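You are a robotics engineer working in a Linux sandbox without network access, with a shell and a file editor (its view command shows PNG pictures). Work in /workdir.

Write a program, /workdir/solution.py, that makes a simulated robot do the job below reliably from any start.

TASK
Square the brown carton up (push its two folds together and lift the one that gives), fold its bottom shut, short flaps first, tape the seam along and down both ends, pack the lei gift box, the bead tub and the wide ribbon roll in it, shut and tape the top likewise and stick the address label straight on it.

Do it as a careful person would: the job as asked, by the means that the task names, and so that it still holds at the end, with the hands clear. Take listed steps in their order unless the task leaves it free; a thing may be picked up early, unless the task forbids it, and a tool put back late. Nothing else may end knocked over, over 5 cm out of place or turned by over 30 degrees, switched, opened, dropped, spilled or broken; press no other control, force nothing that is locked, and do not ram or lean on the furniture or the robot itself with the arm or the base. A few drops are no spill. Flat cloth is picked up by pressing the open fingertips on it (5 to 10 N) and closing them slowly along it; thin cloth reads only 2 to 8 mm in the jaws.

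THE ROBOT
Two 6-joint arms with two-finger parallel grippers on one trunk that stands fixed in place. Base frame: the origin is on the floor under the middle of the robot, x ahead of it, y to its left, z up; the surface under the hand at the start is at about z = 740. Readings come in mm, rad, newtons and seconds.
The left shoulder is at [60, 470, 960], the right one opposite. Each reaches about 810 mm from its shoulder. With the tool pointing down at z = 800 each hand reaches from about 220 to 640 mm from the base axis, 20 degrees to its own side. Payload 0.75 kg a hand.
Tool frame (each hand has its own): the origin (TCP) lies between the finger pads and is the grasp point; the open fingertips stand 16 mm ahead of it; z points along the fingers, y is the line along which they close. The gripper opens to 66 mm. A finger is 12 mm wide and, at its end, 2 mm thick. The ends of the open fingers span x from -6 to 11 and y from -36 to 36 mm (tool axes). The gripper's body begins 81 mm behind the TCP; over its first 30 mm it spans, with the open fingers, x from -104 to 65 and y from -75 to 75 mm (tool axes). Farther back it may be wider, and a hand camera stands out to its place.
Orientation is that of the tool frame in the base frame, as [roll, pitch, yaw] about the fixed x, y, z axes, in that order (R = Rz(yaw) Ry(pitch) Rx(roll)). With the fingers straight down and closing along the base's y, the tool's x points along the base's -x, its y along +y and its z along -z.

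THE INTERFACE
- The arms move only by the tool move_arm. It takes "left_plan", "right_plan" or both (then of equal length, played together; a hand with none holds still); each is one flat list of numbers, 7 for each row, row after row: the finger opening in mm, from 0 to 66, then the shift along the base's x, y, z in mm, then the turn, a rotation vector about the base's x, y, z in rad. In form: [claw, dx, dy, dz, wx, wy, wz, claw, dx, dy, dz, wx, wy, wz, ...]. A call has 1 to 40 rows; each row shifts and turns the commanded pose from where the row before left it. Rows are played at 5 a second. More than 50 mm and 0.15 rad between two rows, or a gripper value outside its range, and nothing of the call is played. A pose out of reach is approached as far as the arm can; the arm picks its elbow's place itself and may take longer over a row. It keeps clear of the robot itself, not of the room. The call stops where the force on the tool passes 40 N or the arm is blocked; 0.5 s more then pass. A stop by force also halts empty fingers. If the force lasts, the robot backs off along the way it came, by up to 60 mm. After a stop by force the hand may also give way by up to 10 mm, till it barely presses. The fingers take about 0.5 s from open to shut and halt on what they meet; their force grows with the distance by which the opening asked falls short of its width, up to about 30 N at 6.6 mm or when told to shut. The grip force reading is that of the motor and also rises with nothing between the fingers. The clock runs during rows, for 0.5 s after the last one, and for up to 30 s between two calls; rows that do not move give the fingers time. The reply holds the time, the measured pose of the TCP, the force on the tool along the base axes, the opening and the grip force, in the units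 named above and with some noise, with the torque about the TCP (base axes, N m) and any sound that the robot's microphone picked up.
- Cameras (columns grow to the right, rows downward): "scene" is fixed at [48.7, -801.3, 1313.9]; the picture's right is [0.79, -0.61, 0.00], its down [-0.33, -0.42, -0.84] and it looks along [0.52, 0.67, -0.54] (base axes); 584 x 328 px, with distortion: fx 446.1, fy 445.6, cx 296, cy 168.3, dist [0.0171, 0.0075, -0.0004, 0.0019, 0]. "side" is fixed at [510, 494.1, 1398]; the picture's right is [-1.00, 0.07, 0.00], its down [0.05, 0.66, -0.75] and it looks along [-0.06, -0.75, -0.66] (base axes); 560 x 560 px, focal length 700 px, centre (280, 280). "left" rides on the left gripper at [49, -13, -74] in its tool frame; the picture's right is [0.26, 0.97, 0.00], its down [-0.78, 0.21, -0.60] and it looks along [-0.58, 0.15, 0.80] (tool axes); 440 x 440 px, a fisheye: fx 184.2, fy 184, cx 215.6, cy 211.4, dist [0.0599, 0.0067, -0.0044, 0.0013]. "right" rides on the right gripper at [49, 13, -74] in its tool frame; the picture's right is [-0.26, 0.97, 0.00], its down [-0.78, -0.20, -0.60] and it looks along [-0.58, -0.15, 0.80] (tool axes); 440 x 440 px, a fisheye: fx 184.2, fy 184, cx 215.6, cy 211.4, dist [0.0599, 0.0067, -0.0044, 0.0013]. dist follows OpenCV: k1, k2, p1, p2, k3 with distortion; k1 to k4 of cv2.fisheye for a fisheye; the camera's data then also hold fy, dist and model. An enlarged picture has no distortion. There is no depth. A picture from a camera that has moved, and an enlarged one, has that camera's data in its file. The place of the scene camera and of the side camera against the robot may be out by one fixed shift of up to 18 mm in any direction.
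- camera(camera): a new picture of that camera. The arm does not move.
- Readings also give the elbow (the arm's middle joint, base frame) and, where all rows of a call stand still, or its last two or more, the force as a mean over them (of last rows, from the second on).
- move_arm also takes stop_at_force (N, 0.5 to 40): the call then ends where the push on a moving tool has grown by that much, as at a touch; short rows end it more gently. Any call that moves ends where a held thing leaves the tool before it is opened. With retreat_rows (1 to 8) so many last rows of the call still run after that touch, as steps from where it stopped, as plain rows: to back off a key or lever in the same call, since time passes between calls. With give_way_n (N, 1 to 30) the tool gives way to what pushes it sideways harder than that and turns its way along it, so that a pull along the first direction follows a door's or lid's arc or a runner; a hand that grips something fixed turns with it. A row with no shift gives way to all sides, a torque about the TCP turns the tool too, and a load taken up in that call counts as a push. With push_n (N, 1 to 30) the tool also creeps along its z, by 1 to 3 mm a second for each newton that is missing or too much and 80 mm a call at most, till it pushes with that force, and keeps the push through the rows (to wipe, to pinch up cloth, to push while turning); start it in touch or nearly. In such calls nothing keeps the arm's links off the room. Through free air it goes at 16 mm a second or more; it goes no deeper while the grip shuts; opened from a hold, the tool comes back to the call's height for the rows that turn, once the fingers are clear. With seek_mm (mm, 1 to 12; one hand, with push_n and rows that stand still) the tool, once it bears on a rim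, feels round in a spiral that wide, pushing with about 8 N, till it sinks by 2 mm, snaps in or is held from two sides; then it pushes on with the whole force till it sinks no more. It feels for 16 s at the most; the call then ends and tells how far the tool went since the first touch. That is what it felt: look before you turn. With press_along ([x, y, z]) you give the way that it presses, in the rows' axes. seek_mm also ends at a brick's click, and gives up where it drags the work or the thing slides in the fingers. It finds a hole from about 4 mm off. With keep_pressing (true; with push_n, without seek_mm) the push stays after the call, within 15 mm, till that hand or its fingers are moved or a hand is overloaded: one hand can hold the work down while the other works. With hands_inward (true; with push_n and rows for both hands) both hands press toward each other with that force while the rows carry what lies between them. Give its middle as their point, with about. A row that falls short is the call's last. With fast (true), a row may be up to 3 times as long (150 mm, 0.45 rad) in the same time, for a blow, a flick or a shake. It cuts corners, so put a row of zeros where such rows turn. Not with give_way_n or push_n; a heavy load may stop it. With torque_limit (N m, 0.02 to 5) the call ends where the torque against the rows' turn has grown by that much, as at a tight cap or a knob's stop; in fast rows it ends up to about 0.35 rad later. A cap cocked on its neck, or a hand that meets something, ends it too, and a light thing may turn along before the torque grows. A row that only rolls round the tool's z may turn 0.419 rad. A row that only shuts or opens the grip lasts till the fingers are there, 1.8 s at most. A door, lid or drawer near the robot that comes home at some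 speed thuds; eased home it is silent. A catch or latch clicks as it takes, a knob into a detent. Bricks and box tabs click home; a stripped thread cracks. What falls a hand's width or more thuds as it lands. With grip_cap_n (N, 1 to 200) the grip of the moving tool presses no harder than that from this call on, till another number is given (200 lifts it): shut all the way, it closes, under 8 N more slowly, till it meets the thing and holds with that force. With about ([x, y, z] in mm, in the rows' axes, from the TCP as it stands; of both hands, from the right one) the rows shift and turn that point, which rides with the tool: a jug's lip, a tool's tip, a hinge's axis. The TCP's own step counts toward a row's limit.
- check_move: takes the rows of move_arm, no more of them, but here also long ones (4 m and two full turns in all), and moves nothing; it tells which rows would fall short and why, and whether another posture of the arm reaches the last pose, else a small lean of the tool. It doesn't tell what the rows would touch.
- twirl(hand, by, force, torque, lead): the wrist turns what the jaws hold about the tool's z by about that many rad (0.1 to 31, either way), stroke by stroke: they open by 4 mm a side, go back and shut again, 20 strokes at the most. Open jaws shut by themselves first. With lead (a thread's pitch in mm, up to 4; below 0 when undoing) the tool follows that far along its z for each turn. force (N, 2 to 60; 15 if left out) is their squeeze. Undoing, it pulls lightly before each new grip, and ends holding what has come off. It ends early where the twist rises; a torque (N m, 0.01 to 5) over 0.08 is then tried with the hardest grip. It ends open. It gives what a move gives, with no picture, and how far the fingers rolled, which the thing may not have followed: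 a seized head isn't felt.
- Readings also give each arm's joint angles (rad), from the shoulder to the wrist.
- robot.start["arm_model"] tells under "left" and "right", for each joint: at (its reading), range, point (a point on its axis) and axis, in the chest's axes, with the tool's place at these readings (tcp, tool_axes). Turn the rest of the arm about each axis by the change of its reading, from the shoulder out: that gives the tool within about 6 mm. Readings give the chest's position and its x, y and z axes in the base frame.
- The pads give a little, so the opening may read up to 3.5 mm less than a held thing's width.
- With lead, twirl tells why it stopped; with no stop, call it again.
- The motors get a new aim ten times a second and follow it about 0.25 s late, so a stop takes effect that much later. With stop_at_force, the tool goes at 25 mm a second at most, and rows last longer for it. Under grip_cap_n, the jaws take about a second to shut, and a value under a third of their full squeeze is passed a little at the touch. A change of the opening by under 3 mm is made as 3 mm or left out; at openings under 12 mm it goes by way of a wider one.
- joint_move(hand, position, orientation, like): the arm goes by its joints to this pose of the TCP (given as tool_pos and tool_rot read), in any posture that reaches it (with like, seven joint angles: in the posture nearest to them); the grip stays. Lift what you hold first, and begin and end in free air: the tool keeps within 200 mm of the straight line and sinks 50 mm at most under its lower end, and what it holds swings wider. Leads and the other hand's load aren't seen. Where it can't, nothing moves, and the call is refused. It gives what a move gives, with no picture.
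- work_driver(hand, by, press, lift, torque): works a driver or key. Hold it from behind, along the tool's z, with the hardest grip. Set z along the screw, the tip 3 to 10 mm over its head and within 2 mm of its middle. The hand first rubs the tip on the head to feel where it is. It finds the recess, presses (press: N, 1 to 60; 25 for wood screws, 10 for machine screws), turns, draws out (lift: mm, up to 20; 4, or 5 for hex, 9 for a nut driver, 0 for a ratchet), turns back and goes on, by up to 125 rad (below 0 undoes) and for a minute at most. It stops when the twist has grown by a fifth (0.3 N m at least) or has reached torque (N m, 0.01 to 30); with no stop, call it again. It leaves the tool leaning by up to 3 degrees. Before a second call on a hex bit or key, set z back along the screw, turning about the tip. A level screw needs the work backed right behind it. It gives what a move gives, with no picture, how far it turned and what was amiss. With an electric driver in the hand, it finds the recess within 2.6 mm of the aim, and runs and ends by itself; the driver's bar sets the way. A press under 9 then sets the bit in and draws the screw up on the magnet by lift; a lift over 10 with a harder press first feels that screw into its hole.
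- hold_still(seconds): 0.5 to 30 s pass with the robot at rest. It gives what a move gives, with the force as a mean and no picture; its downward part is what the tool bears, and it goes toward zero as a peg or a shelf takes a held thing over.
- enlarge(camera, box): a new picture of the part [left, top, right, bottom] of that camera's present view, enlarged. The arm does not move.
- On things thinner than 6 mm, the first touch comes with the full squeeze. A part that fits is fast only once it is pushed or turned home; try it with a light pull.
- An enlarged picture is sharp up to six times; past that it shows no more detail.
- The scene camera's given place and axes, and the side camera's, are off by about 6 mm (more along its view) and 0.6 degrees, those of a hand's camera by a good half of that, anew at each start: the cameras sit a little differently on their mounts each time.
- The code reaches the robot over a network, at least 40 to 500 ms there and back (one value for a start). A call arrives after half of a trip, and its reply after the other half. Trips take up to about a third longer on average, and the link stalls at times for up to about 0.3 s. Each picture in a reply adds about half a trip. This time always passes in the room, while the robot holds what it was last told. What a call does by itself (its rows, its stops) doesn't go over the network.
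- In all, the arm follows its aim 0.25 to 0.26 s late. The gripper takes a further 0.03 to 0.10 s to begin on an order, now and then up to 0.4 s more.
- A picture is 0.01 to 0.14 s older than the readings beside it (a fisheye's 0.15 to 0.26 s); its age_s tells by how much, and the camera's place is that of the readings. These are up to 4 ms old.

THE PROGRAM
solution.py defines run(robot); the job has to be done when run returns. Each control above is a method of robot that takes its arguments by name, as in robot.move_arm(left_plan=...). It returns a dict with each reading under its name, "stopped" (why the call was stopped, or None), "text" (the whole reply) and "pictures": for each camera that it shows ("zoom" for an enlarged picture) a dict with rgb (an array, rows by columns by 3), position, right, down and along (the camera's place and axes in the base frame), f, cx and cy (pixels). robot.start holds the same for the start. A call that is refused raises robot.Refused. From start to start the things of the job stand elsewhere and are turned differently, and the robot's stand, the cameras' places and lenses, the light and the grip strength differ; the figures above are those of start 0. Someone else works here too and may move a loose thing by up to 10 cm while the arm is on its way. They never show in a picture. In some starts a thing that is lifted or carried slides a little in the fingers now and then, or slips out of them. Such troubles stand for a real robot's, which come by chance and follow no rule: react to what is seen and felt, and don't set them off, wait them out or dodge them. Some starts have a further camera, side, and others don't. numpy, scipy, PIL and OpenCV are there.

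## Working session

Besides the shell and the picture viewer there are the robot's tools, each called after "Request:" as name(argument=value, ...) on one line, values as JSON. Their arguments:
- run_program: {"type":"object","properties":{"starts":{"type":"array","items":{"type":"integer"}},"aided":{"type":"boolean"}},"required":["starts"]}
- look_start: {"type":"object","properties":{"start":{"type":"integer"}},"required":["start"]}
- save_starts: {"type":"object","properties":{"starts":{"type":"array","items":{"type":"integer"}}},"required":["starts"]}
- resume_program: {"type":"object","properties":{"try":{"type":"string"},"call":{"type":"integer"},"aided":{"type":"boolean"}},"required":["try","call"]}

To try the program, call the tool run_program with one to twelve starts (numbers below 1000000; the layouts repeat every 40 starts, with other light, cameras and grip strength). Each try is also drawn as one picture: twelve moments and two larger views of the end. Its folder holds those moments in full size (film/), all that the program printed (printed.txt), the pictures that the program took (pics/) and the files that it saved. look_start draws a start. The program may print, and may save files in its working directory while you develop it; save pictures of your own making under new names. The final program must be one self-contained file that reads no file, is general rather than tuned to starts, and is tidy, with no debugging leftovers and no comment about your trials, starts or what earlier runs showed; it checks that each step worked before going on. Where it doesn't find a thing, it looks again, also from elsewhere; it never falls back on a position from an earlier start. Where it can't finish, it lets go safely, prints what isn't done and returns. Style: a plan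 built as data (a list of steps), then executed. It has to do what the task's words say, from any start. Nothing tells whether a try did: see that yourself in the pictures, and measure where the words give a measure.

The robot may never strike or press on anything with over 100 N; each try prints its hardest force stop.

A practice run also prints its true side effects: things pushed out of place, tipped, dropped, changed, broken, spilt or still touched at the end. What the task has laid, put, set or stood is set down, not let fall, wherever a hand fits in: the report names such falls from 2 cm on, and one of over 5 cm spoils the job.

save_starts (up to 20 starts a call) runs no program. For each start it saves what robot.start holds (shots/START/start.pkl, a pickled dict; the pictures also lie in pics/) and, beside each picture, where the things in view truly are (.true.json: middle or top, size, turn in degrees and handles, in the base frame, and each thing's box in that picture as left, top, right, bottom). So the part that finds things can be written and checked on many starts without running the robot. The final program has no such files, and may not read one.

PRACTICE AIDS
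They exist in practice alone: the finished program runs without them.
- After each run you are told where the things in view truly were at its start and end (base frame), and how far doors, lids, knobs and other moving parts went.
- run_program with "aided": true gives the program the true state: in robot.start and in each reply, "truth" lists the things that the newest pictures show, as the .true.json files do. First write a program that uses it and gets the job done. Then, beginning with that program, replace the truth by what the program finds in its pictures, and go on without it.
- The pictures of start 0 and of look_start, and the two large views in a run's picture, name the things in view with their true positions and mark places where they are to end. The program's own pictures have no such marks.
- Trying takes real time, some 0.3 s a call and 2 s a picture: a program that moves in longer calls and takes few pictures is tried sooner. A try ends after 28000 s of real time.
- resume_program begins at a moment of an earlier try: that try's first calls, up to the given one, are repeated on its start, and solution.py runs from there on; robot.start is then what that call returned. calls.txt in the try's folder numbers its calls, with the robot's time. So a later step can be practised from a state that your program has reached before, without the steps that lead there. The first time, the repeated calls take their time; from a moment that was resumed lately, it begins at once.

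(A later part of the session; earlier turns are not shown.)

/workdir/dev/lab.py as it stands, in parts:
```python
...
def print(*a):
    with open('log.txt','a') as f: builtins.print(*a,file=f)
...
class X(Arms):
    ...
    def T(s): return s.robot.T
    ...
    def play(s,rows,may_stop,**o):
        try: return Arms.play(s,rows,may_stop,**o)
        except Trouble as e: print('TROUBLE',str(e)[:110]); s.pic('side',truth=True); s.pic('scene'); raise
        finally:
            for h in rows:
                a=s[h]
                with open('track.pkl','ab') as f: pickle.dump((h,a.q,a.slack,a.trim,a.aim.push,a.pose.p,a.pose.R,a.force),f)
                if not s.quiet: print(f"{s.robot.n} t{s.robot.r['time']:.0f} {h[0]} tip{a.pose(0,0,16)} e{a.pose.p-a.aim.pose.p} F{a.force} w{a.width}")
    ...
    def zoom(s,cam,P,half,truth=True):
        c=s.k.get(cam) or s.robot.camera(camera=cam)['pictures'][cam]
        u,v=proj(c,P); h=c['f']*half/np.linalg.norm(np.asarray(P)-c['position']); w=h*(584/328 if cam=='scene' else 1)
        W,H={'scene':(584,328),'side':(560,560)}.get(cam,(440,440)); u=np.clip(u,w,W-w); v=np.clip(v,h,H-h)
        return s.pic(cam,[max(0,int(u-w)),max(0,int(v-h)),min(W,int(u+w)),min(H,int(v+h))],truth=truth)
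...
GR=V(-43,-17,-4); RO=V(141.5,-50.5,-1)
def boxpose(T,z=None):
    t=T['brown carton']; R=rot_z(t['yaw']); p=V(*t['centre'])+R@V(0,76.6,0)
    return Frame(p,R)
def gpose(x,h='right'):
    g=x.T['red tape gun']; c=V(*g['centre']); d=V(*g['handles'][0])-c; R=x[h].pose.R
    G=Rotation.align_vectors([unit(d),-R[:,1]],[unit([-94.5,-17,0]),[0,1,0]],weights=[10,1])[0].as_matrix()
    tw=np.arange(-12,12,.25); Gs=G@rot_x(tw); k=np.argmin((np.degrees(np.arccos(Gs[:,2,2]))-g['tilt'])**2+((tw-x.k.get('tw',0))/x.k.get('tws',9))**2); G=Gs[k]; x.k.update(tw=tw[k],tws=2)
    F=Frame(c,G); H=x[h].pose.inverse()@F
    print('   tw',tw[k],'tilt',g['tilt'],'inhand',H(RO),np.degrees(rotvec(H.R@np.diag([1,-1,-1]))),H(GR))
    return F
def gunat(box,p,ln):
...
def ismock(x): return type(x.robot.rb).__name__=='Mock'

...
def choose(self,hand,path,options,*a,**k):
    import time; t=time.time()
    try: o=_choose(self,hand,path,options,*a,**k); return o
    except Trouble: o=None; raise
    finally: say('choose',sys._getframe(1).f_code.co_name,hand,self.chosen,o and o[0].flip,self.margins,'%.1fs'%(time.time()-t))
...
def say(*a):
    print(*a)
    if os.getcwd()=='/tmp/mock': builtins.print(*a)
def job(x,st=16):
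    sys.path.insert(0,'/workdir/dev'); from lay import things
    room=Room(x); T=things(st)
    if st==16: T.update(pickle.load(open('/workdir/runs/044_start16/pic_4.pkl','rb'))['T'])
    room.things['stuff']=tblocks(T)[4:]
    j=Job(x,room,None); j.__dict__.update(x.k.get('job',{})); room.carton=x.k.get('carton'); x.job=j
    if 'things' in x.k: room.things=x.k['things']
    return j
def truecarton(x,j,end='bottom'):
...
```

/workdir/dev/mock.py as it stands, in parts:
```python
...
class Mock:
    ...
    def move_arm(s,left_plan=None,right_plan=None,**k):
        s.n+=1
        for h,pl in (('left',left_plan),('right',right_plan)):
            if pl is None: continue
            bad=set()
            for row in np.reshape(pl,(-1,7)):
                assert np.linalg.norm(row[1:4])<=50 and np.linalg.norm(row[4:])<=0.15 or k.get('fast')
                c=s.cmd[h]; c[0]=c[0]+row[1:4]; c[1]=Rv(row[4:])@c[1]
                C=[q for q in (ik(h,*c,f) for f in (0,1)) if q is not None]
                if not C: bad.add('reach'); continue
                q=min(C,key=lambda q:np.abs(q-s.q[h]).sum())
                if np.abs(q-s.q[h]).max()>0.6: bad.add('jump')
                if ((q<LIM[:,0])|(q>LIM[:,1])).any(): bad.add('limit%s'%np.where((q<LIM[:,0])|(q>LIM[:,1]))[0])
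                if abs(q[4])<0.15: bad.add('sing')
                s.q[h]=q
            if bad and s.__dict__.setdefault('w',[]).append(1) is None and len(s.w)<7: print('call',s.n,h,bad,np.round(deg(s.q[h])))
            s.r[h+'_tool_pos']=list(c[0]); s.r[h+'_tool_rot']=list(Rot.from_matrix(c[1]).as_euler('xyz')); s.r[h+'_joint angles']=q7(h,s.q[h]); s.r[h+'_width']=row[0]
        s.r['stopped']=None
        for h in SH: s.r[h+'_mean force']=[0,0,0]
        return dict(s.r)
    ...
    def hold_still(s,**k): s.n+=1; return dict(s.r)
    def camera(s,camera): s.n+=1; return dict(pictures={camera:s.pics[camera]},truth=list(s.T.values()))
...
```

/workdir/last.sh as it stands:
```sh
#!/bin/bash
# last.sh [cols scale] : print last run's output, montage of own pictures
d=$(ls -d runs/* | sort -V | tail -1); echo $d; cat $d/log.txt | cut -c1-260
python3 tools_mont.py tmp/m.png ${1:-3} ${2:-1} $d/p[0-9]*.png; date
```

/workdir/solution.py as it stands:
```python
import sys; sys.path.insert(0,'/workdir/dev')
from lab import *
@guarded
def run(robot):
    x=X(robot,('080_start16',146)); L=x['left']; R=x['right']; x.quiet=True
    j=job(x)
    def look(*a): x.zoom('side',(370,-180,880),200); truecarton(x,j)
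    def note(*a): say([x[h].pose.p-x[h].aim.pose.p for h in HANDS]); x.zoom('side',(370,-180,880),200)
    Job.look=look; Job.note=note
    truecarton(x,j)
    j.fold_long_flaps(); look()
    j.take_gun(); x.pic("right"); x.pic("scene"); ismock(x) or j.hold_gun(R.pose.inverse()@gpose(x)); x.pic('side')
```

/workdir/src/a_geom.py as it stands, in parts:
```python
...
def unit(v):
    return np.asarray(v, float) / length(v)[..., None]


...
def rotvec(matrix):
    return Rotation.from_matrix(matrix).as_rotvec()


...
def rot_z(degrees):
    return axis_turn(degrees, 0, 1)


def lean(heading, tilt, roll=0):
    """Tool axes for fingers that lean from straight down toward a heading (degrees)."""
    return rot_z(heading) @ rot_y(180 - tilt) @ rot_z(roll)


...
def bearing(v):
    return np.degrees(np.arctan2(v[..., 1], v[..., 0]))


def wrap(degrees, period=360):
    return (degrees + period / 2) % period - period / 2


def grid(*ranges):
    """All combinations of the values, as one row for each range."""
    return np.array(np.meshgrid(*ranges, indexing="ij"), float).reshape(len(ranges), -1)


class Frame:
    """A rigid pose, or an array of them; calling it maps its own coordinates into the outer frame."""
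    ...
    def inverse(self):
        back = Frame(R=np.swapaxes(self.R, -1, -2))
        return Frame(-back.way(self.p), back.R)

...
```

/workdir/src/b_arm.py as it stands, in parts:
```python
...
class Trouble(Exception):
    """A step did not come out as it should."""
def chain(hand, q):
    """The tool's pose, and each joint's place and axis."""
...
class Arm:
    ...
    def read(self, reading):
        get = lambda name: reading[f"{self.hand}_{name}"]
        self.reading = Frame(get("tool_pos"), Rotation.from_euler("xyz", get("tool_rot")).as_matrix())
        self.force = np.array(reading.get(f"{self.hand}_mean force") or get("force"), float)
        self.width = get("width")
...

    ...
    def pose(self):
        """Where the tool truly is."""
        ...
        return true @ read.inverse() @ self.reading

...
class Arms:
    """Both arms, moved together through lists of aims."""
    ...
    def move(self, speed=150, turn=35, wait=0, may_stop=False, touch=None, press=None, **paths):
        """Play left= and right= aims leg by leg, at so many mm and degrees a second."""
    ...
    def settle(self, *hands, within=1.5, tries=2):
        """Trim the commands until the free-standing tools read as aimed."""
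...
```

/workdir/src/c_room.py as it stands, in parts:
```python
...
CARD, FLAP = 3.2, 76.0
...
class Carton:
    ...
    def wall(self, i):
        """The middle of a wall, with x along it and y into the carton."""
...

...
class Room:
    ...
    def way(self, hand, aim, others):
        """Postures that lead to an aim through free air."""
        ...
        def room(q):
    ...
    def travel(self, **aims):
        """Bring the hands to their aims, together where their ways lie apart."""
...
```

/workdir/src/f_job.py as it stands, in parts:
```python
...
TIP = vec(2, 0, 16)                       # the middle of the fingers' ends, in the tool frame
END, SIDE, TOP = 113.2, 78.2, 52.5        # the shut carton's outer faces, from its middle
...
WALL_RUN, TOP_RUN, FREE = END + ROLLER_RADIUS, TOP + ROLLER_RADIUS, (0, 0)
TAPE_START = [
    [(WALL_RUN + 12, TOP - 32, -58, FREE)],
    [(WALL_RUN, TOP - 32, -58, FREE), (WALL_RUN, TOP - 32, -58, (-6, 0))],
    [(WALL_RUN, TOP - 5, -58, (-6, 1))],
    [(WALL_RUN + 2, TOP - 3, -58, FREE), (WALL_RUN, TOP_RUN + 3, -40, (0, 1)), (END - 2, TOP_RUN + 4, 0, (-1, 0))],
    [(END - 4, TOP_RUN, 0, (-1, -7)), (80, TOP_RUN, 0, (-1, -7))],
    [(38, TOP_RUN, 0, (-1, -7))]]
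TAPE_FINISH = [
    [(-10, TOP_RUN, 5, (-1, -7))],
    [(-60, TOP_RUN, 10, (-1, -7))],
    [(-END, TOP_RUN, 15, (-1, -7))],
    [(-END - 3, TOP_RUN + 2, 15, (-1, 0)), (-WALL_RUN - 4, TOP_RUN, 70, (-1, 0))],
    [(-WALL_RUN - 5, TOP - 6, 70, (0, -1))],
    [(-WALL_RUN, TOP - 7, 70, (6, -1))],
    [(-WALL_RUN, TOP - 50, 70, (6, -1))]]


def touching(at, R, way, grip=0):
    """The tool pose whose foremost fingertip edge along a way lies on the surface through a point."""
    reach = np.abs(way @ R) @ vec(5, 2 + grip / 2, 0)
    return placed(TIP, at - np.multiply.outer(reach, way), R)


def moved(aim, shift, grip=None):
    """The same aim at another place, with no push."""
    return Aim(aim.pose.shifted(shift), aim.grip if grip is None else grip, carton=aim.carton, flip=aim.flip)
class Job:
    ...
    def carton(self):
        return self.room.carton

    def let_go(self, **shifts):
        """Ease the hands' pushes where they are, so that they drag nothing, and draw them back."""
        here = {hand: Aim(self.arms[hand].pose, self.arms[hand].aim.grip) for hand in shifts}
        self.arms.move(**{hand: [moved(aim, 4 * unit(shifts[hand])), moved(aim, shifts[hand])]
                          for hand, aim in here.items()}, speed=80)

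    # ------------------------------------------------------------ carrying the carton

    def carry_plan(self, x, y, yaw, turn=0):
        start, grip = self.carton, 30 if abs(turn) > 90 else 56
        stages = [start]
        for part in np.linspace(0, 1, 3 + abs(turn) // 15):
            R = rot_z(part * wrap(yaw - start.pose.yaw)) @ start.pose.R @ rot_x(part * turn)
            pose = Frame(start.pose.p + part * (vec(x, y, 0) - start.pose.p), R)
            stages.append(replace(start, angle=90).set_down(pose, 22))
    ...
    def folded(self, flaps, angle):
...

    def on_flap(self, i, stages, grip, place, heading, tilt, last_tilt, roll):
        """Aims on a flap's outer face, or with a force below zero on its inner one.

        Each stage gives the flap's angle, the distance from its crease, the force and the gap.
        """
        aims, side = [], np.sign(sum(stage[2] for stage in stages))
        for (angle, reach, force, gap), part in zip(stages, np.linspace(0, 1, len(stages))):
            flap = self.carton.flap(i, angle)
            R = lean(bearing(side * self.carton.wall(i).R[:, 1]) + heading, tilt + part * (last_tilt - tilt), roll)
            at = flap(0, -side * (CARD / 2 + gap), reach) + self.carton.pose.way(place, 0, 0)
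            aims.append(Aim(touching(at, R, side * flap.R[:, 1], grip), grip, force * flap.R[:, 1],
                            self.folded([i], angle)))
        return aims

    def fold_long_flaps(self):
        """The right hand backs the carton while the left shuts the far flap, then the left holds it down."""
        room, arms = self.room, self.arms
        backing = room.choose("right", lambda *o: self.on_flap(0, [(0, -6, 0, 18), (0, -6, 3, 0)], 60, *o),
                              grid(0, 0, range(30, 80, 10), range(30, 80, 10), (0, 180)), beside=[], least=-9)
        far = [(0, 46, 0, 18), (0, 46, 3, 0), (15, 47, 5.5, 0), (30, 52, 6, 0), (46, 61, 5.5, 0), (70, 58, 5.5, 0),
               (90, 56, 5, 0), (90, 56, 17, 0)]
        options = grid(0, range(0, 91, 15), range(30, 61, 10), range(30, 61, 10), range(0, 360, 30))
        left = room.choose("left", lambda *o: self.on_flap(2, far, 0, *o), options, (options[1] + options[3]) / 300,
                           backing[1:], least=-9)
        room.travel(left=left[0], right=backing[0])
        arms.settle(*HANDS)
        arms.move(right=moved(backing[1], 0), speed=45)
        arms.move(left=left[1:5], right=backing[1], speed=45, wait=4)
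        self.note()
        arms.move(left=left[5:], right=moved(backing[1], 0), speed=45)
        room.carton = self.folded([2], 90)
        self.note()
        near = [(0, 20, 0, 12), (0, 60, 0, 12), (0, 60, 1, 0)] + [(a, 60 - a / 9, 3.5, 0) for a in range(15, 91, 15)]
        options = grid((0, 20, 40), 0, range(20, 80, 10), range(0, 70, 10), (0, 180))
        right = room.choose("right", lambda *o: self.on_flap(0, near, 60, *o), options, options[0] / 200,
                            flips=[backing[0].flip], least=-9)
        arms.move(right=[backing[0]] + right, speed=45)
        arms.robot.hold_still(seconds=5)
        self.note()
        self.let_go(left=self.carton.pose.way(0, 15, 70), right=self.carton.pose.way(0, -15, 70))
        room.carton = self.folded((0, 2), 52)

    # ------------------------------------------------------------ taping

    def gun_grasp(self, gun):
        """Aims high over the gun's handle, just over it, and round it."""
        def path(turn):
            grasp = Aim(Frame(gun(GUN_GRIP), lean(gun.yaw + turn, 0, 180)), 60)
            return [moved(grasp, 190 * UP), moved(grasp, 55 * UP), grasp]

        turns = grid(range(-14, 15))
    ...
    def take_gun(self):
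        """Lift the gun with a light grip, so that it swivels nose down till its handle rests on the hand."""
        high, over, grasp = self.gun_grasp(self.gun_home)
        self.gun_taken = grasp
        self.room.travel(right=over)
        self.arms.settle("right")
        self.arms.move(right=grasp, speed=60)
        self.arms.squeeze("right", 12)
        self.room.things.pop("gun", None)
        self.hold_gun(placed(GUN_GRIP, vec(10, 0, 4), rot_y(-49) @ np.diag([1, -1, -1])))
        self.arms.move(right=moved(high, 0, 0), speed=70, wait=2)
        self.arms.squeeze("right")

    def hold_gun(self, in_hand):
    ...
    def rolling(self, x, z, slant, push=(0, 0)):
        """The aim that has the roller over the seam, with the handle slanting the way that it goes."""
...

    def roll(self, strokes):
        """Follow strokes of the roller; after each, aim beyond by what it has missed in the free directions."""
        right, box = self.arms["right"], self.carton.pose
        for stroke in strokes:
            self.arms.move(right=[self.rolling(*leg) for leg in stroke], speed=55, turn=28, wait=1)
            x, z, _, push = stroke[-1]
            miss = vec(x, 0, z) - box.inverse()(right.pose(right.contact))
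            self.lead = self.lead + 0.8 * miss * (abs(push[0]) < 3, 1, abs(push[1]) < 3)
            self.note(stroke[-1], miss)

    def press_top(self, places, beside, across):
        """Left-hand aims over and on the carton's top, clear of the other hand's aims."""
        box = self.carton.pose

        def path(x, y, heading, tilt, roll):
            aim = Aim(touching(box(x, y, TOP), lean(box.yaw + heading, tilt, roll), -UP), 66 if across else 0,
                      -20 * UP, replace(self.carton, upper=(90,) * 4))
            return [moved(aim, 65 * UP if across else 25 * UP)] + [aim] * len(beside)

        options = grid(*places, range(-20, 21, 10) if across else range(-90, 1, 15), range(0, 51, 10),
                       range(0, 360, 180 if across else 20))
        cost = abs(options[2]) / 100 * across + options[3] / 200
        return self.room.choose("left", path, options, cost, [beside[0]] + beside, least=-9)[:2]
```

```bash
cd /workdir
cat runs/077_start16/solution.py | tail -16; cut -c1-150 runs/077_start16/log.txt; python3 tools_mont.py tmp/m.png 4 0.55 runs/077_start16/p[0-9]*.png
```

```text
import sys; sys.path.insert(0,'/workdir/dev')
from lab import *
@guarded
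def run(robot):
    x=X(robot,('074_start16',224)); L=x['left']; R=x['right']; x.quiet=True
    j=job(x); B=j.carton.pose
    def note(leg,miss): say(x.robot.n,np.array(leg[:3]),'miss',miss,'Tz %.0f'%(R.pose.R[:,2]@x.robot.r['right_torque']*100),R.force)
    j.note=note
    for leg in [(20,TOP_RUN,40,(0,-5)),(10,TOP_RUN+5,55,FREE),(0,TOP_RUN+5,72,FREE),(-25,TOP_RUN+8,72,FREE),(-30,TOP_RUN+25,0,FREE),(-35,TOP_RUN+35,-60,FREE),(-45,TOP_RUN+35,-80,FREE),(-55,TOP_RUN+60,-30,FREE)]:
        j.roll([[leg]]); x.zoom('scene',B(0,0,70),80,False)
225 [20.  64.5 40. ] miss [-4.1  6.2  3.1] Tz -36 [-1.4 -3.5  0.9]
227 [10.  69.5 55. ] miss [0.5 1.9 4.5] Tz 13 [-0.9 -4.5 -3.7]
229 [ 0.  69.5 72. ] miss [-15.8   0.1 -12.5] Tz 11 [ 1.3 -8.6  4.4]
231 [-25.   72.5  72. ] miss [9.8 1.4 5.6] Tz 12 [ 0.3 -4.1 -3. ]
233 [-30.   89.5   0. ] miss [ 9.4 -8.5  6.3] Tz 6 [ 0.5  1.3 -5.5]
235 [-35.   99.5 -60. ] miss [-1.2 -4.3 -7.7] Tz -4 [-4.2  0.6 -2.5]
237 [-45.   99.5 -80. ] miss [-26.9 -19.6 -36.6] Tz 84 [11.4 -3.2 15.9]
239 [-55.  124.5 -30. ] miss [17.  15.7 35.1] Tz -8 [ 0.5 -0.6 -6.2]
```

View /workdir/tmp/m.png

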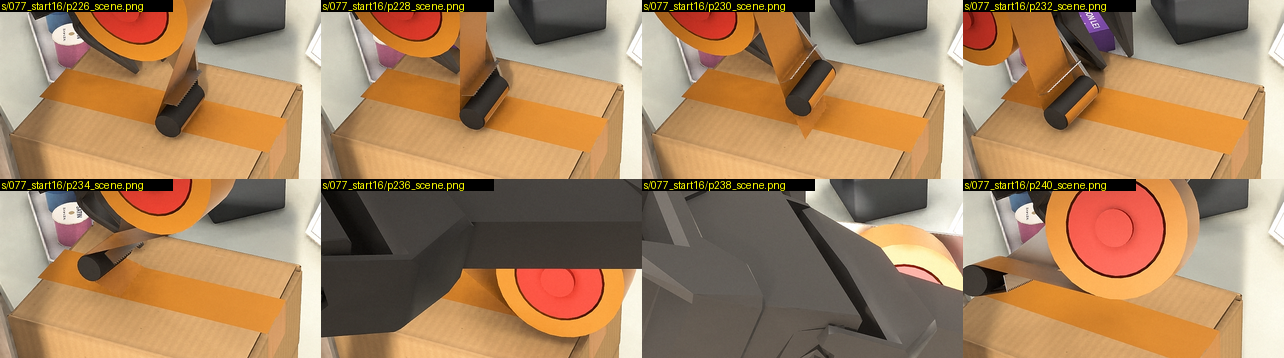

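```bash
cd /workdir; python3 - <<'E'
s=open('src/f_job.py').read()
a=s.index("TAPE_START = ["); b=s.index("def touching")
s=s[:a]+'''TAPE_START = [
    [(WALL_RUN + 14, TOP - 34, -58, FREE)],
    [(WALL_RUN, TOP - 34, -58, FREE), (WALL_RUN, TOP - 34, -58, (-8, 0))],
    [(WALL_RUN, TOP - 6, -58, (-8, 1))],
    [(WALL_RUN + 2, TOP - 4, -58, FREE), (WALL_RUN + 1, TOP_RUN + 8, -50, (0, 2))],
    [(END - 14, TOP_RUN + 8, -36, (-2, 0))],
    [(END - 14, TOP_RUN, -28, (-2, -8)), (70, TOP_RUN, -5, (-2, -8))],
    [(30, TOP_RUN, -5, (-2, -8))]]
TAPE_FINISH = [
    [(-20, TOP_RUN, 5, (-2, -8))],
    [(-70, TOP_RUN, 15, (-2, -8))],
    [(-END + 4, TOP_RUN, 30, (-2, -8))],
    [(-END, TOP_RUN + 5, 35, (-2, 0)), (-WALL_RUN - 9, TOP_RUN + 2, 68, (-2, 0))],
    [(-WALL_RUN - 9, TOP - 12, 70, (-1, -2))],
    [(-WALL_RUN, TOP - 13, 70, (8, -2))],
    [(-WALL_RUN, TOP - 56, 66, (8, -2))]]
TAPE_CUT = [
    [(-WALL_RUN - 3, TOP - 58, 55, (0, -2))],
    [(-WALL_RUN - 3, TOP - 60, 42, (0, -3))],
    [(-WALL_RUN - 5, TOP - 62, 32, (0, -3))],
    [(-WALL_RUN - 12, TOP - 66, 32, (0, -3))],
    [(-WALL_RUN - 35, TOP - 60, 45, FREE)]]


'''+s[b:]
s=s.replace('''        far = [(0, 46, 0, 18), (0, 46, 3, 0), (15, 47, 5.5, 0), (30, 52, 6, 0), (46, 61, 5.5, 0), (70, 58, 5.5, 0),
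               (90, 56, 5, 0), (90, 56, 17, 0)]
''','''        far = [(0, 46, 0, 18), (0, 46, 4, 0), (15, 47, 7, 0), (30, 52, 8.5, 0), (46, 61, 8.5, 0), (70, 58, 7, 0),
               (90, 56, 6, 0), (90, 56, 17, 0), (52, 56, 0, 12)]
''').replace("arms.move(left=left[5:], right=moved(backing[1], 0), speed=45)","arms.move(left=left[5:-1], right=moved(backing[1], 0), speed=45)")
s=s.replace("self.let_go(left=self.carton.pose.way(0, 15, 70), right=self.carton.pose.way(0, -15, 70))","self.let_go(left=left[-1], right=moved(right[-1], self.carton.pose.way(0, -15, 70)))")
a=s.index("    def let_go"); b=s.index("    # ------------------------------------------------------------ carrying")
s=s[:a]+'''    def let_go(self, **aims):
        """Ease the hands' pushes where they are, so that they drag nothing, and draw them back."""
        here = {hand: Aim(self.arms[hand].pose, self.arms[hand].aim.grip) for hand in aims}
        self.arms.move(**{hand: [moved(here[hand], 4 * unit(aim.pose.p - here[hand].pose.p)), aim]
                          for hand, aim in aims.items()}, speed=80)

'''+s[b:]
s=s.replace('''        high, over, grasp = self.gun_grasp(self.gun_home)
''','''        self.gun_home = self.eyes.find_gun()
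        high, over, grasp = self.gun_grasp(self.gun_home)
''')
a=s.index("    def roll(self")
s=s[:a]+'''    def roll(self, strokes):
        """Follow strokes of the roller; after each, aim beyond by what it has missed in the free directions."""
        right, box = self.arms["right"], self.carton.pose
        for stroke in strokes:
            self.arms.move(right=[self.rolling(*leg) for leg in stroke], speed=55, turn=28, wait=1)
            self.hold_gun(self.eyes.gun_in_hand(self.gun_in_hand))
            x, z, _, push = stroke[-1]
            miss = vec(x, 0, z) - box.inverse()(right.pose(right.contact))
            self.lead = self.lead + 0.7 * miss * (abs(push[0]) < 4, 1, abs(push[1]) < 4)
            self.note(stroke[-1], miss)

    def press_top(self, places, strokes, across):
        """Left-hand aims over and on the carton's top, clear of the gun on its strokes."""
        box, beside = self.carton.pose, [self.rolling(*leg) for stroke in strokes for leg in stroke]

        def path(x, y, heading, tilt):
            aim = Aim(touching(box(x, y, TOP), lean(box.yaw + heading, tilt), -UP), 66 if across else 0,
                      -18 * UP, replace(self.carton, upper=(90,) * 4))
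            return [moved(aim, 65 * UP if across else 25 * UP)] + [aim] * len(beside)

        options = grid(*places, range(-20, 21, 10) if across else range(-90, 1, 15), range(0, 51, 5))
        cost = abs(options[2]) / 100 * across + options[3] / 200
        return self.room.choose("left", path, options, cost, [beside[0]] + beside, least=-9)[:2]

    def tape(self):
        """Run tape up one end, along the seam and down the other, while the left hand holds the carton."""
        self.take_gun()
        self.hold_gun(self.eyes.gun_in_hand(self.gun_in_hand))
        self.lead = np.zeros(3)
        over, on = self.press_top(((-50, -35), 0), TAPE_START, True)
        self.room.travel(left=over, right=self.rolling(WALL_RUN + 40, TOP - 34, -58))
        self.arms.settle(*HANDS)
        self.arms.move(left=[replace(on, push=on.push / 3), on], speed=50)
        self.room.carton = on.carton
        self.roll(TAPE_START)
        self.let_go(left=over)
        over, on = self.press_top(((-50, -25, 0, 25), 58), TAPE_FINISH + TAPE_CUT, False)
        self.room.travel(left=over)
        self.arms.settle("left")
        self.arms.move(left=[moved(on, 0), on], speed=50)
        self.roll(TAPE_FINISH + TAPE_CUT)
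        self.let_go(left=over)
'''
open('src/f_job.py','w').write(s)
l=open('dev/lab.py').read()
l+='''
class TrueEyes:
    def __init__(s,x): s.x=x
    def find_gun(s):
        x=s.x
        if ismock(x): return x.k['gun']
        for cam in ('right','scene','side'):
            x.robot.camera(camera=cam); t=x.T.get('red tape gun')
            if t: say('gun',t['centre'],t['yaw']); return Frame(t['centre'],rot_z(t['yaw']))
        return x.k['gun']
    def gun_in_hand(s,old):
        x=s.x
        if ismock(x): return old
        x.robot.camera(camera='right'); return x['right'].pose.inverse()@gpose(x)
'''
l=l.replace("j=Job(x,room,None)","j=Job(x,room,TrueEyes(x))").replace("    print('   tw',tw[k],'tilt',g['tilt'],'inhand',H(RO),np.degrees(rotvec(H.R@np.diag([1,-1,-1]))),H(GR))\n","    x.k['H']='tw%.0f %s'%(tw[k],H(RO).round())\n")
open('dev/lab.py','w').write(l)
E
cat > solution.py <<'E'
import sys; sys.path.insert(0,'/workdir/dev')
from lab import *
@guarded
def run(robot):
    x=X(robot,('080_start16',138)); L=x['left']; R=x['right']; x.quiet=True
    j=job(x)
    def look(*a): x.zoom('side',(370,-180,880),200); truecarton(x,j)
    def note(leg=None,miss=None):
        if leg is None: say([x[h].pose.p-x[h].aim.pose.p for h in HANDS]); return
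        B=j.carton.pose
        x.zoom('scene' if leg[0]>-50 else 'side',B(leg[0],0,leg[1]),90,False)
        say(x.robot.n,np.array(leg[:3]),'miss',miss,'Tz %.0f'%(R.pose.R[:,2]@x.robot.r['right_torque']*100),x.k.get('H'),B.inverse()(boxpose(x.T).p) if 'brown carton' in x.T else '')
    Job.look=look; Job.note=note
    truecarton(x,j)
    j.fold_long_flaps(); look()
    j.tape(); look()
E
python3 dev/mock.py 16 | grep -v miss
```

```text
choose fold_long_flaps right [ 0.  0. 30. 30.  0.] 1 [335.9  10.7  32.5   6.7] 0.0s
choose fold_long_flaps left [  0.  60.  60.  60. 150.] 1 [21.  14.8 14.5  0. ] 0.1sTraceback (most recent call last):
  File "/workdir/dev/mock.py", line 48, in <module>
    runpy.run_path('/workdir/solution.py')['run'](Mock()); print('mock ok')
    ~~~~~~~~~~~~~~~~~~~~~~~~~~~~~~~~~~~~~~~~~~~~~^^^^^^^^
  File "/workdir/dev/lab.py", line 71, in run
    try: f(robot)
         ~^^^^^^^
  File "/workdir/solution.py", line 15, in run
    j.fold_long_flaps(); look()
    ~~~~~~~~~~~~~~~~~^^
  File "/workdir/src/f_job.py", line 186, in fold_long_flaps
    self.note()
    ~~~~~~~~~^^
  File "/workdir/solution.py", line 11, in note
    x.zoom('scene' if leg[0]>-50 else 'side',B(leg[0],0,leg[1]),90,False)
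                      ~~~^^^
TypeError: 'Job' object is not subscriptable
```

```bash
cd /workdir; sed -i 's/def note(leg=None/def note(_,leg=None/' solution.py; python3 dev/mock.py 16 | grep -v miss
```

```text
choose fold_long_flaps right [ 0.  0. 30. 30.  0.] 1 [335.9  10.7  32.5   6.7] 0.0s
choose fold_long_flaps left [  0.  60.  60.  60. 150.] 1 [21.  14.8 14.5  0. ] 0.2s
[array([-50. , -18.1, -20.5]), array([5.7, 5.6, 5.2])]
[array([-12.2,  10.5, -53.2]), array([ 0.2,  0.4, -1.3])]
choose fold_long_flaps right [ 0.  0. 30. 30.  0.] 1 [274.7  12.9  36.6  17.4] 0.1s
[array([-12.2,  10.5, -53.2]), array([-1.8, -2.5, -6.7])]
choose gun_grasp right [0.] 1 [133.6  28.6  11.8  38. ] 0.0s
choose press_top left [-50.   0.   0.  45.] 1 [24.4 20.4 22.8 19.6] 0.1s
choose press_top left [-50.  58. -45.  50.] 1 [21.4 37.4 17.1  7.9] 0.1s
mock ok
```

Request:
resume_program(try="080_start16", call=138, aided=true)

```text
start 16: the program ran to its end; ended at 482 s after 48 calls; force stops 0; side effects: order carton left bottom is still touched; order gun is still touched; order carton back bottom is still touched; order carton front bottom is still touched; picture: runs/087_start16/film.png
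truly, at the start (base frame, mm): brown carton middle [479.0, -87.0, 742.0], turned -92.0 degrees; lei gift box middle [495.0, 193.0, 763.0], turned -97.0 degrees; brown carton inside top [434.0, -86.0, 818.0], turned -92.0 degrees; bead tub middle [427.0, 246.0, 767.0], turned -99.0 degrees; wide ribbon roll middle [414.0, 165.0, 764.0], turned -109.0 degrees; address label middle [626.0, 151.0, 815.0], turned -99.0 degrees; order tray middle [455.0, 199.0, 746.0], turned -99.0 degrees; brown carton front bottom flap middle [390.0, -84.0, 742.0], turned to 0.0 degrees (shut 90.0, open 0.0); brown carton back bottom flap middle [386.0, -234.0, 751.0], turned to 0.0 degrees (shut 90.0, open 0.0); brown carton left bottom flap middle [395.0, -49.0, 748.0], turned to 0.0 degrees (shut 90.0, open 0.0); brown carton right bottom flap middle [388.0, -269.0, 744.0], turned to -0.0 degrees (shut 90.0, open 0.0); brown carton back wall middle [474.0, -237.0, 751.0], turned to 178.0 degrees (shut 90.0, open 0.0); brown carton left wall middle [480.0, -52.0, 748.0], turned to 2.0 degrees (shut 90.0, open 0.0); brown carton right wall middle [473.0, -272.0, 744.0], turned to 2.0 degrees (shut 90.0, open 0.0); label feeder middle [651.0, 146.0, 777.0], turned -99.0 degrees; brown carton left top flap middle [565.0, -54.0, 748.0], turned to 0.0 degrees (shut 90.0, open 0.0)
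truly, at the end (base frame, mm): brown carton middle [382.0, -201.0, 866.0], turned -40.0 degrees; lei gift box middle [495.0, 193.0, 763.0], turned -97.0 degrees; brown carton inside top [431.0, -142.0, 911.0], turned -40.0 degrees; bead tub middle [427.0, 246.0, 767.0], turned -99.0 degrees; wide ribbon roll middle [414.0, 165.0, 764.0], turned -109.0 degrees; address label middle [626.0, 151.0, 815.0], turned -99.0 degrees; brown carton left bottom flap middle [376.0, -98.0, 909.0], turned to 96.3 degrees (shut 90.0, open 0.0); brown carton front bottom flap middle [376.0, -209.0, 954.0], turned to -16.6 degrees (shut 90.0, open 0.0); red tape gun middle [492.0, -294.0, 1072.0], turned -54.0 degrees; brown carton left wall middle [348.0, -73.0, 866.0], turned to 87.4 degrees (shut 90.0, open 0.0); brown carton back bottom flap middle [461.0, -116.0, 916.0], turned to 90.3 degrees (shut 90.0, open 0.0); brown carton right bottom flap middle [492.0, -190.0, 913.0], turned to 90.1 degrees (shut 90.0, open 0.0); brown carton back wall middle [485.0, -87.0, 866.0], turned to 92.6 degrees (shut 90.0, open 0.0); brown carton left top flap middle [347.0, -73.0, 781.0], turned to -0.6 degrees (shut 90.0, open 0.0); brown carton front top flap middle [382.0, -202.0, 778.0], turned to -0.8 degrees (shut 90.0, open 0.0); brown carton right wall middle [520.0, -215.0, 866.0], turned to 87.4 degrees (shut 90.0, open 0.0)
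truly, parts that move: brown carton front bottom flap turns from 90 (shut) to 0 (open) degrees: 0 at the start, -17.6 to 1.8 on the way, -16.6 at the end; brown carton back bottom flap turns from 90 (shut) to 0 (open) degrees: 0 at the start, -1.1 to 90.6 on the way, 90.3 at the end; brown carton left bottom flap turns from 90 (shut) to 0 (open) degrees: 0 at the start, 0 to 98.1 on the way, 96.3 at the end; brown carton right bottom flap turns from 90 (shut) to 0 (open) degrees: -0 at the start, -0 to 94.3 on the way, 90.1 at the end; brown carton back wall turns from 90 (shut) to 0 (open) degrees: 178 at the start, 90.2 to 178 on the way, 92.6 at the end; brown carton left wall turns from 90 (shut) to 0 (open) degrees: 2 at the start, 2 to 89.8 on the way, 87.4 at the end; brown carton right wall turns from 90 (shut) to 0 (open) degrees: 2 at the start, 2 to 89.8 on the way, 87.4 at the end; brown carton left top flap turns from 90 (shut) to 0 (open) degrees: 0 at the start, -0.6 to 0 on the way, -0.6 at the end
```

```bash
cd /workdir; ./last.sh 5 0.42
```

```text
runs/087_start16
  carton [ 375. -201.  866.] -54.0 [0.2, 83.7, -1.1, 84.4]
choose fold_long_flaps right [ 0.  0. 30. 30.  0.] 1 [335.3  10.8  32.6   6.7] 0.0s
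choose fold_long_flaps left [  0.  60.  60.  60. 150.] 1 [23.1 14.4 15.1  0. ] 0.2s
[array([-35. , -13.7, -10.1]), array([0. , 2. , 0.5])]
[array([-16.,  -5.,  -3.]), array([-1. , -1. , -1.7])]
choose fold_long_flaps right [ 0.  0. 30. 30.  0.] 1 [274.2  12.9  36.7  17.4] 0.1s
[array([13.7, 12.8, -5.7]), array([-6.3, -2.5, -4.1])]
149 TRUTH Bb=53.7 Bl=86.3 Br=88.2 Tb=7.9 wl=88.5 wr=88.5 carton[350, -229, 866] y-53 t90
  carton [ 411.2 -182.9  866. ] -53.0 [1.5, 88.2, 53.7, 86.3]
choose gun_grasp right [0.] 1 [133.6  28.6  11.8  38. ] 0.0s
choose press_top left [-50.   0.   0.  45.] 1 [28.1 18.9 23.8 19.6] 0.1s
167 [139.2  18.5 -58. ] miss [3.8 9.7 5.3] Tz -15 tw-4 [146.  31. 139.] [-18.8  46.6   0. ]
170 [125.2  18.5 -58. ] miss [ 3.3 -1.5 -4.3] Tz -49 tw-4 [146.  28. 139.] [-18.8  46.6   0. ]
173 [125.2  46.5 -58. ] miss [ 4.4 -3.1  4.6] Tz -74 tw-3 [146.  21. 142.] [-18.8  46.6   0. ]
176 [126.2  72.5 -50. ] miss [-1.6 -8.8 -9.7] Tz -20 tw-2 [146.  22. 142.] [-18.8  46.6   0. ]
179 [ 99.2  72.5 -36. ] miss [-17.1   5.9   8.4] Tz -49 tw-2 [147.  20. 141.] [-18.8  46.6   0. ]
182 [70.  64.5 -5. ] miss [-45.5   3.3   5.2] Tz -94 tw-2 [145.  12. 142.] [-19.6  47.2   0. ]
TROUBLE a move ended early: stopped in row 7 (right hand): the arm was blocked; the commanded pose is now the measured
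185 TRUTH Bb=90.3 Bf=-16.6 Bl=96.3 Br=90.1 wl=87.4 wr=87.4 carton[382, -201, 866] y-40 t90
ENDED a move ended early: stopped in row 7 (right hand): the arm was blocked; the commanded pose is now th
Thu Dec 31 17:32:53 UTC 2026
```

View /workdir/tmp/m.png

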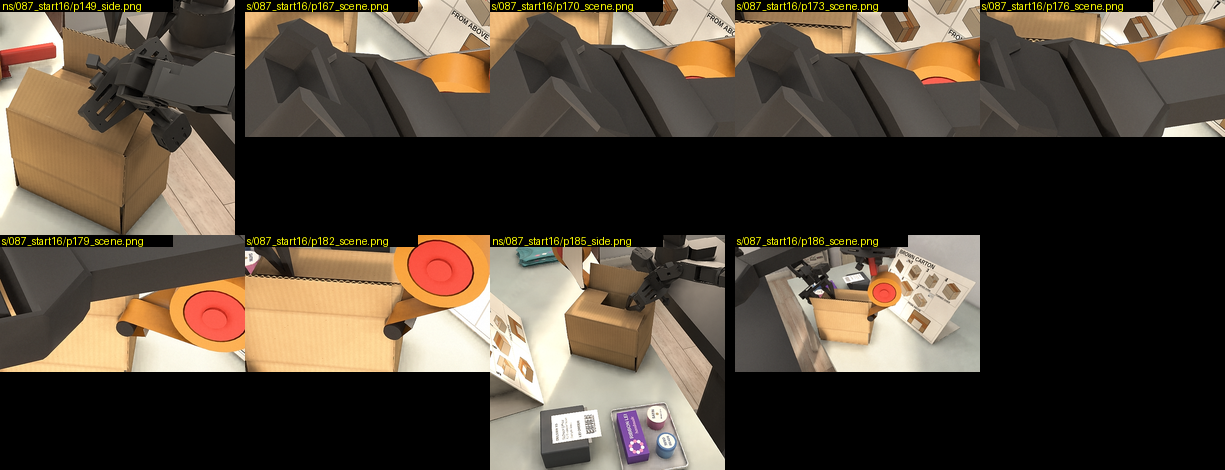

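```bash
cd /workdir
python3 - <<'E'
s=open('src/f_job.py').read()
a=s.index("    def on_flap("); b=s.index("    # ------------------------------------------------------------ taping")
s=s[:a]+'''    def on_flap(self, i, stages, grip, place, heading, tilt, last_tilt, roll):
        """Aims on a flap's outer face, or with forces below zero on its inner one.

        Each stage gives the flap's angle, the distance from its crease, the force and the gap.
        As the flap goes over, the fingers roll level, so that the corners of their pads grip it.
        """
        aims, side = [], np.sign(sum(stage[2] for stage in stages))
        for angle, reach, force, gap in stages:
            flap, part = self.carton.flap(i, angle), np.clip(abs(angle) / 60 - 0.5, 0, 1)
            R = lean(bearing(side * self.carton.wall(i).R[:, 1]) + heading, tilt + part * (last_tilt - tilt),
                     roll - part * wrap(roll, 180))
            at = flap(0, -side * (CARD / 2 + gap), reach) + self.carton.pose.way(place, 0, 0)
            aims.append(Aim(touching(at, R, side * flap.R[:, 1], grip), grip, force * flap.R[:, 1],
                            self.folded([i], angle)))
        return aims

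    def urge(self, hand, aim, way, within):
        """Bring a hand to its aim against a flap, by pushing more or less along the way in which it is soft."""
        for _ in range(8):
            self.arms.move(**{hand: aim}, speed=45, wait=2)
            miss = way @ (aim.pose(TIP) - self.arms[hand].pose(TIP))
            self.note()
            if within[0] < miss < within[1]:
                return
            aim = replace(aim, push=aim.push + np.clip(miss / 9, -2.5, 1.3) * way)
        raise Trouble("a flap does not give")

    def fold_long_flaps(self):
        """The right hand backs the carton while the left shuts the far flap, then the left holds it down."""
        room, arms, nearer = self.room, self.arms, -self.carton.pose.R[:, 1]
        backing = room.choose("right", lambda *o: self.on_flap(0, [(0, -6, 0, 18), (0, -6, 3, 0)], 60, *o),
                              grid(0, 0, range(30, 80, 10), 0, (0, 180)), beside=[], least=-9)
        far = [(self.carton.upper[2], 44, 0, 18), (self.carton.upper[2], 44, 2, 0), (15, 44, 4.5, 0), (35, 50, 5, 0),
               (52, 58, 4.5, 0), (72, 54, 4, 0), (90, 52, 5, 0), (90, 52, 18, 0), (90, 48, 0, 55)]
        options = grid(0, range(0, 91, 15), range(30, 61, 10), range(30, 61, 5), range(0, 360, 20))
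        left = room.choose("left", lambda *o: self.on_flap(2, far, 0, *o), options, (options[1] + options[3]) / 300,
                           backing[1:], least=-9)
        room.travel(left=left[0], right=backing[0])
        arms.settle(*HANDS)
        arms.move(right=moved(backing[1], 0), speed=45)
        arms.move(left=left[1:3], right=backing[1], speed=45)
        self.urge("left", left[3], nearer, (-99, 3))
        self.urge("left", left[4], nearer, (-8, 8))
        arms.move(left=left[5:-1], right=moved(backing[1], 0), speed=45)
        room.carton = self.folded([2], 90)
        self.note()
        near = [(0, 20, 0, 12), (0, 66, 0, 12), (0, 66, 1, 0)] + [(a, 66 - a / 5, 3.5, 0) for a in range(15, 91, 15)]
        options = grid((0, 20, 40), 0, range(20, 80, 10), range(0, 70, 10), (0, 180))
        right = room.choose("right", lambda *o: self.on_flap(0, near, 60, *o), options, options[0] / 200,
                            flips=[backing[0].flip], least=-9)
        arms.move(right=backing[0], speed=45)
        arms.move(right=right, left=[replace(left[-2], push=left[-2].push - aim.push * (1, 1, 0)) for aim in right],
                  speed=45)
        arms.robot.hold_still(seconds=5)
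        self.note()
        self.let_go(left=left[-1], right=moved(right[-1], 15 * nearer + 60 * UP))
        room.carton = self.folded((0, 2), 52)

'''+s[b:]
open('src/f_job.py','w').write(s)
E
sed -i 's/    j.tape(); look()/    if ismock(x) or min(j.carton.upper)>45: j.tape(); look()/' solution.py
python3 - <<'E'
s=open('/workdir/dev/lab.py').read()
s=s.replace("        try: return Arms.play(s,rows,may_stop,**o)\n","""        if ismock(s): s.robot.rb.ideal={h:chain(h,s[h].q-s[h].offset)[0] for h in rows}
        try: return Arms.play(s,rows,may_stop,**o)
""")
open('/workdir/dev/lab.py','w').write(s)
s=open('/workdir/dev/mock.py').read()
s=s.replace("            s.r[h+'_tool_pos']=list(c[0]); s.r[h+'_tool_rot']=list(Rot.from_matrix(c[1])","            if h in getattr(s,'ideal',{}): c=[s.ideal[h].p,s.ideal[h].R]\n            s.r[h+'_tool_pos']=list(c[0]); s.r[h+'_tool_rot']=list(Rot.from_matrix(c[1])")
open('/workdir/dev/mock.py','w').write(s)
E
python3 dev/mock.py 16 | grep -v miss
```

```text
choose fold_long_flaps right [ 0.  0. 30.  0.  0.] 1 [335.9  10.7  32.5   6.7] 0.0s
choose fold_long_flaps left [  0.  60.  60.  55. 240.] 1 [ 7.7 21.1 12.5  0.9] 0.3s
[array([0.5, 0.4, 1.4]), array([ 0.2, -0.1, -0.1])]
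[array([0.2, 0.1, 0.9]), array([ 0.2, -0.1, -0.1])]
[array([-1.5, -1. , -0.4]), array([ 0.1, -0. , -0. ])]
choose fold_long_flaps right [ 0.  0. 30. 30.  0.] 1 [272.8  12.8  36.6  18.7] 0.1s
[array([-1.6, -1. , -0.4]), array([-0.1,  0.1, -0. ])]
choose gun_grasp right [0.] 1 [133.6  28.6  11.8  38. ] 0.0s
choose press_top left [-50.   0.   0.  45.] 1 [24.4 20.4 22.8 19.6] 0.1s
choose press_top left [-50.  58. -45.  50.] 1 [21.4 37.4 17.1 11.7] 0.1s
mock ok
```

```bash
cd /workdir; python3 - <<'E'
s=open('src/f_job.py').read()
s=s.replace("grid(0, 0, range(30, 80, 10), 0, (0, 180)), beside=[]","grid(-25, 0, range(30, 80, 10), 0, (0, 180)), beside=[]")
s=s.replace(", (90, 52, 18, 0), (90, 48, 0, 55)]",", (90, 52, 18, 0)]").replace("options = grid(0, range(0, 91, 15), range(30, 61, 10), range(30, 61, 5)","options = grid(-25, range(0, 91, 15), range(30, 61, 10), range(30, 61, 5)")
s=s.replace("left[5:-1]","left[5:]").replace("left[-2]","left[-1]").replace("self.let_go(left=left[-1], right=moved(right[-1], 15 * nearer + 60 * UP))","self.let_go(left=moved(left[-1], self.carton.pose.way(-20, 5, 55)),\n                    right=moved(right[-1], 15 * nearer + 60 * UP))").replace("grid((0, 20, 40), 0, range(20, 80, 10)","grid((-20, 0, 20, 40), 0, range(20, 80, 10)")
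open('src/f_job.py','w').write(s)
E
python3 dev/mock.py 16 | grep -v 'miss\|array'
```

```text
choose fold_long_flaps right [-25.   0.  60.   0.   0.] 1 [433.5  12.9  12.8  18.3] 0.0s
choose fold_long_flaps left [-25.  60.  50.  50. 260.] 1 [19.4 22.4 18.   5.4] 0.4s
choose fold_long_flaps right [-20.   0.  30.  20.   0.] 1 [245.1  17.9  37.3  12.3] 0.1s
call 148 right {'jump'} [ 45.  -1. 119.  -3.  45.  12.]
choose gun_grasp right [0.] 1 [133.6  28.6  11.8  38. ] 0.0s
choose press_top left [-50.   0.   0.  45.] 1 [24.4 20.4 22.8 19.6] 0.1s
choose press_top left [-50.  58. -45.  50.] 1 [21.4 37.4 17.1 11.7] 0.1s
mock ok
```

Request:
resume_program(try="080_start16", call=138, aided=true)

```text
start 16: the program ran to its end; ended at 436 s after 15 calls; force stops 0; side effects: none; picture: runs/088_start16/film.png
truly, at the start (base frame, mm): brown carton middle [479.0, -87.0, 742.0], turned -92.0 degrees; lei gift box middle [495.0, 193.0, 763.0], turned -97.0 degrees; brown carton inside top [434.0, -86.0, 818.0], turned -92.0 degrees; bead tub middle [427.0, 246.0, 767.0], turned -99.0 degrees; wide ribbon roll middle [414.0, 165.0, 764.0], turned -109.0 degrees; address label middle [626.0, 151.0, 815.0], turned -99.0 degrees; order tray middle [455.0, 199.0, 746.0], turned -99.0 degrees; brown carton front bottom flap middle [390.0, -84.0, 742.0], turned to 0.0 degrees (shut 90.0, open 0.0); brown carton back bottom flap middle [386.0, -234.0, 751.0], turned to 0.0 degrees (shut 90.0, open 0.0); brown carton left bottom flap middle [395.0, -49.0, 748.0], turned to 0.0 degrees (shut 90.0, open 0.0); brown carton right bottom flap middle [388.0, -269.0, 744.0], turned to -0.0 degrees (shut 90.0, open 0.0); brown carton back wall middle [474.0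, -237.0, 751.0], turned to 178.0 degrees (shut 90.0, open 0.0); brown carton left wall middle [480.0, -52.0, 748.0], turned to 2.0 degrees (shut 90.0, open 0.0); brown carton right wall middle [473.0, -272.0, 744.0], turned to 2.0 degrees (shut 90.0, open 0.0); label feeder middle [651.0, 146.0, 777.0], turned -99.0 degrees; brown carton left top flap middle [565.0, -54.0, 748.0], turned to 0.0 degrees (shut 90.0, open 0.0)
truly, at the end (base frame, mm): brown carton middle [267.0, -296.0, 862.0], turned -48.0 degrees; lei gift box middle [495.0, 193.0, 763.0], turned -97.0 degrees; brown carton inside top [323.0, -245.0, 909.0], turned -48.0 degrees; bead tub middle [427.0, 246.0, 767.0], turned -99.0 degrees; wide ribbon roll middle [414.0, 165.0, 764.0], turned -109.0 degrees; address label middle [626.0, 151.0, 815.0], turned -99.0 degrees; brown carton back bottom flap middle [384.0, -199.0, 955.0], turned to -1.2 degrees (shut 90.0, open 0.0); brown carton left bottom flap middle [275.0, -194.0, 910.0], turned to 91.2 degrees (shut 90.0, open 0.0); brown carton front bottom flap middle [288.0, -277.0, 938.0], turned to 51.4 degrees (shut 90.0, open 0.0); brown carton right bottom flap middle [376.0, -302.0, 915.0], turned to 85.1 degrees (shut 90.0, open 0.0); brown carton left wall middle [252.0, -164.0, 864.0], turned to 87.4 degrees (shut 90.0, open 0.0); brown carton back wall middle [386.0, -198.0, 867.0], turned to 92.6 degrees (shut 90.0, open 0.0); brown carton right wall middle [401.0, -330.0, 864.0], turned to 87.4 degrees (shut 90.0, open 0.0); brown carton left top flap middle [253.0, -162.0, 779.0], turned to -0.0 degrees (shut 90.0, open 0.0); brown carton back top flap middle [387.0, -197.0, 778.0], turned to 0.8 degrees (shut 90.0, open 0.0);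 brown carton front top flap middle [278.0, -286.0, 776.0], turned to 18.7 degrees (shut 90.0, open 0.0)
truly, parts that move: brown carton front bottom flap turns from 90 (shut) to 0 (open) degrees: 0 at the start, 0 to 90.5 on the way, 51.4 at the end; brown carton back bottom flap turns from 90 (shut) to 0 (open) degrees: 0 at the start, -1.2 to 0 on the way, -1.2 at the end; brown carton left bottom flap turns from 90 (shut) to 0 (open) degrees: 0 at the start, 0 to 108 on the way, 91.2 at the end; brown carton right bottom flap turns from 90 (shut) to 0 (open) degrees: -0 at the start, -0 to 92 on the way, 85.1 at the end; brown carton back wall turns from 90 (shut) to 0 (open) degrees: 178 at the start, 91 to 178 on the way, 92.6 at the end; brown carton left wall turns from 90 (shut) to 0 (open) degrees: 2 at the start, 2 to 89 on the way, 87.4 at the end; brown carton right wall turns from 90 (shut) to 0 (open) degrees: 2 at the start, 2 to 89 on the way, 87.4 at the end; brown carton left top flap turns from 90 (shut) to 0 (open) degrees: 0 at the start, 0 to 0 on the way, -0 at the end
```

```bash
cd /workdir; ./last.sh 5 0.42
```

```text
runs/088_start16
  carton [ 375. -201.  866.] -54.0 [0.2, 83.7, -1.1, 84.4]
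choose fold_long_flaps right [-25.   0.  60.   0.   0.] 1 [432.4  13.2  13.   19.8] 0.0s
choose fold_long_flaps left [-25.  60.  50.  50. 260.] 1 [21.5 21.9 18.6  5.4] 0.4s
[array([-31.7, -13.1,  -3.6]), array([-1.5,  8.6,  5.8])]
[array([-23. ,  -7.1,  -7.2]), array([-1.4,  8.7,  5.8])]
[array([-5.2,  1.6, -7.9]), array([-1.4,  8.8,  5.7])]
[array([-16.4,  12.6, -50.7]), array([-2.4,  8.7,  4.7])]
choose fold_long_flaps right [-20.   0.  30.  30.   0.] 1 [269.7  13.5  37.4  18.7] 0.1s
[array([-16.7,  13.7, -56.9]), array([-12.6,   2.5, -17.6])]
153 TRUTH Bf=51.4 Bl=91.2 Br=85.1 Tf=18.7 wl=87.4 wr=87.4 carton[267, -296, 862] y-48 t88
  carton [ 323.9 -244.7  862. ] -48.00000000000001 [51.4, 85.1, -1.2, 91.2]
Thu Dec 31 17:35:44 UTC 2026
```

```bash
cd /workdir; ls runs/088_start16/film; tail -16 runs/088_start16/calls.txt | cut -c1-150; python3 tools_mont.py tmp/m.png 4 0.6 runs/088_start16/film/*.png
```

```text
00_389s.png
01_389s.png
02_410s.png
03_410s.png
04_410s.png
05_410s.png
06_432s.png
07_432s.png
08_432s.png
09_432s.png
10_436s.png
11_436s.png
138 388.7 s enlarge
139 398.3 s move_arm
140 407.0 s move_arm
141 407.9 s move_arm
142 408.9 s move_arm
143 410.0 s move_arm
144 411.5 s move_arm
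145 413.1 s move_arm
146 415.1 s move_arm
147 416.3 s move_arm
148 419.4 s move_arm
149 420.7 s move_arm
150 426.6 s move_arm
151 432.3 s hold_still
152 435.4 s move_arm
153 435.5 s enlarge
```

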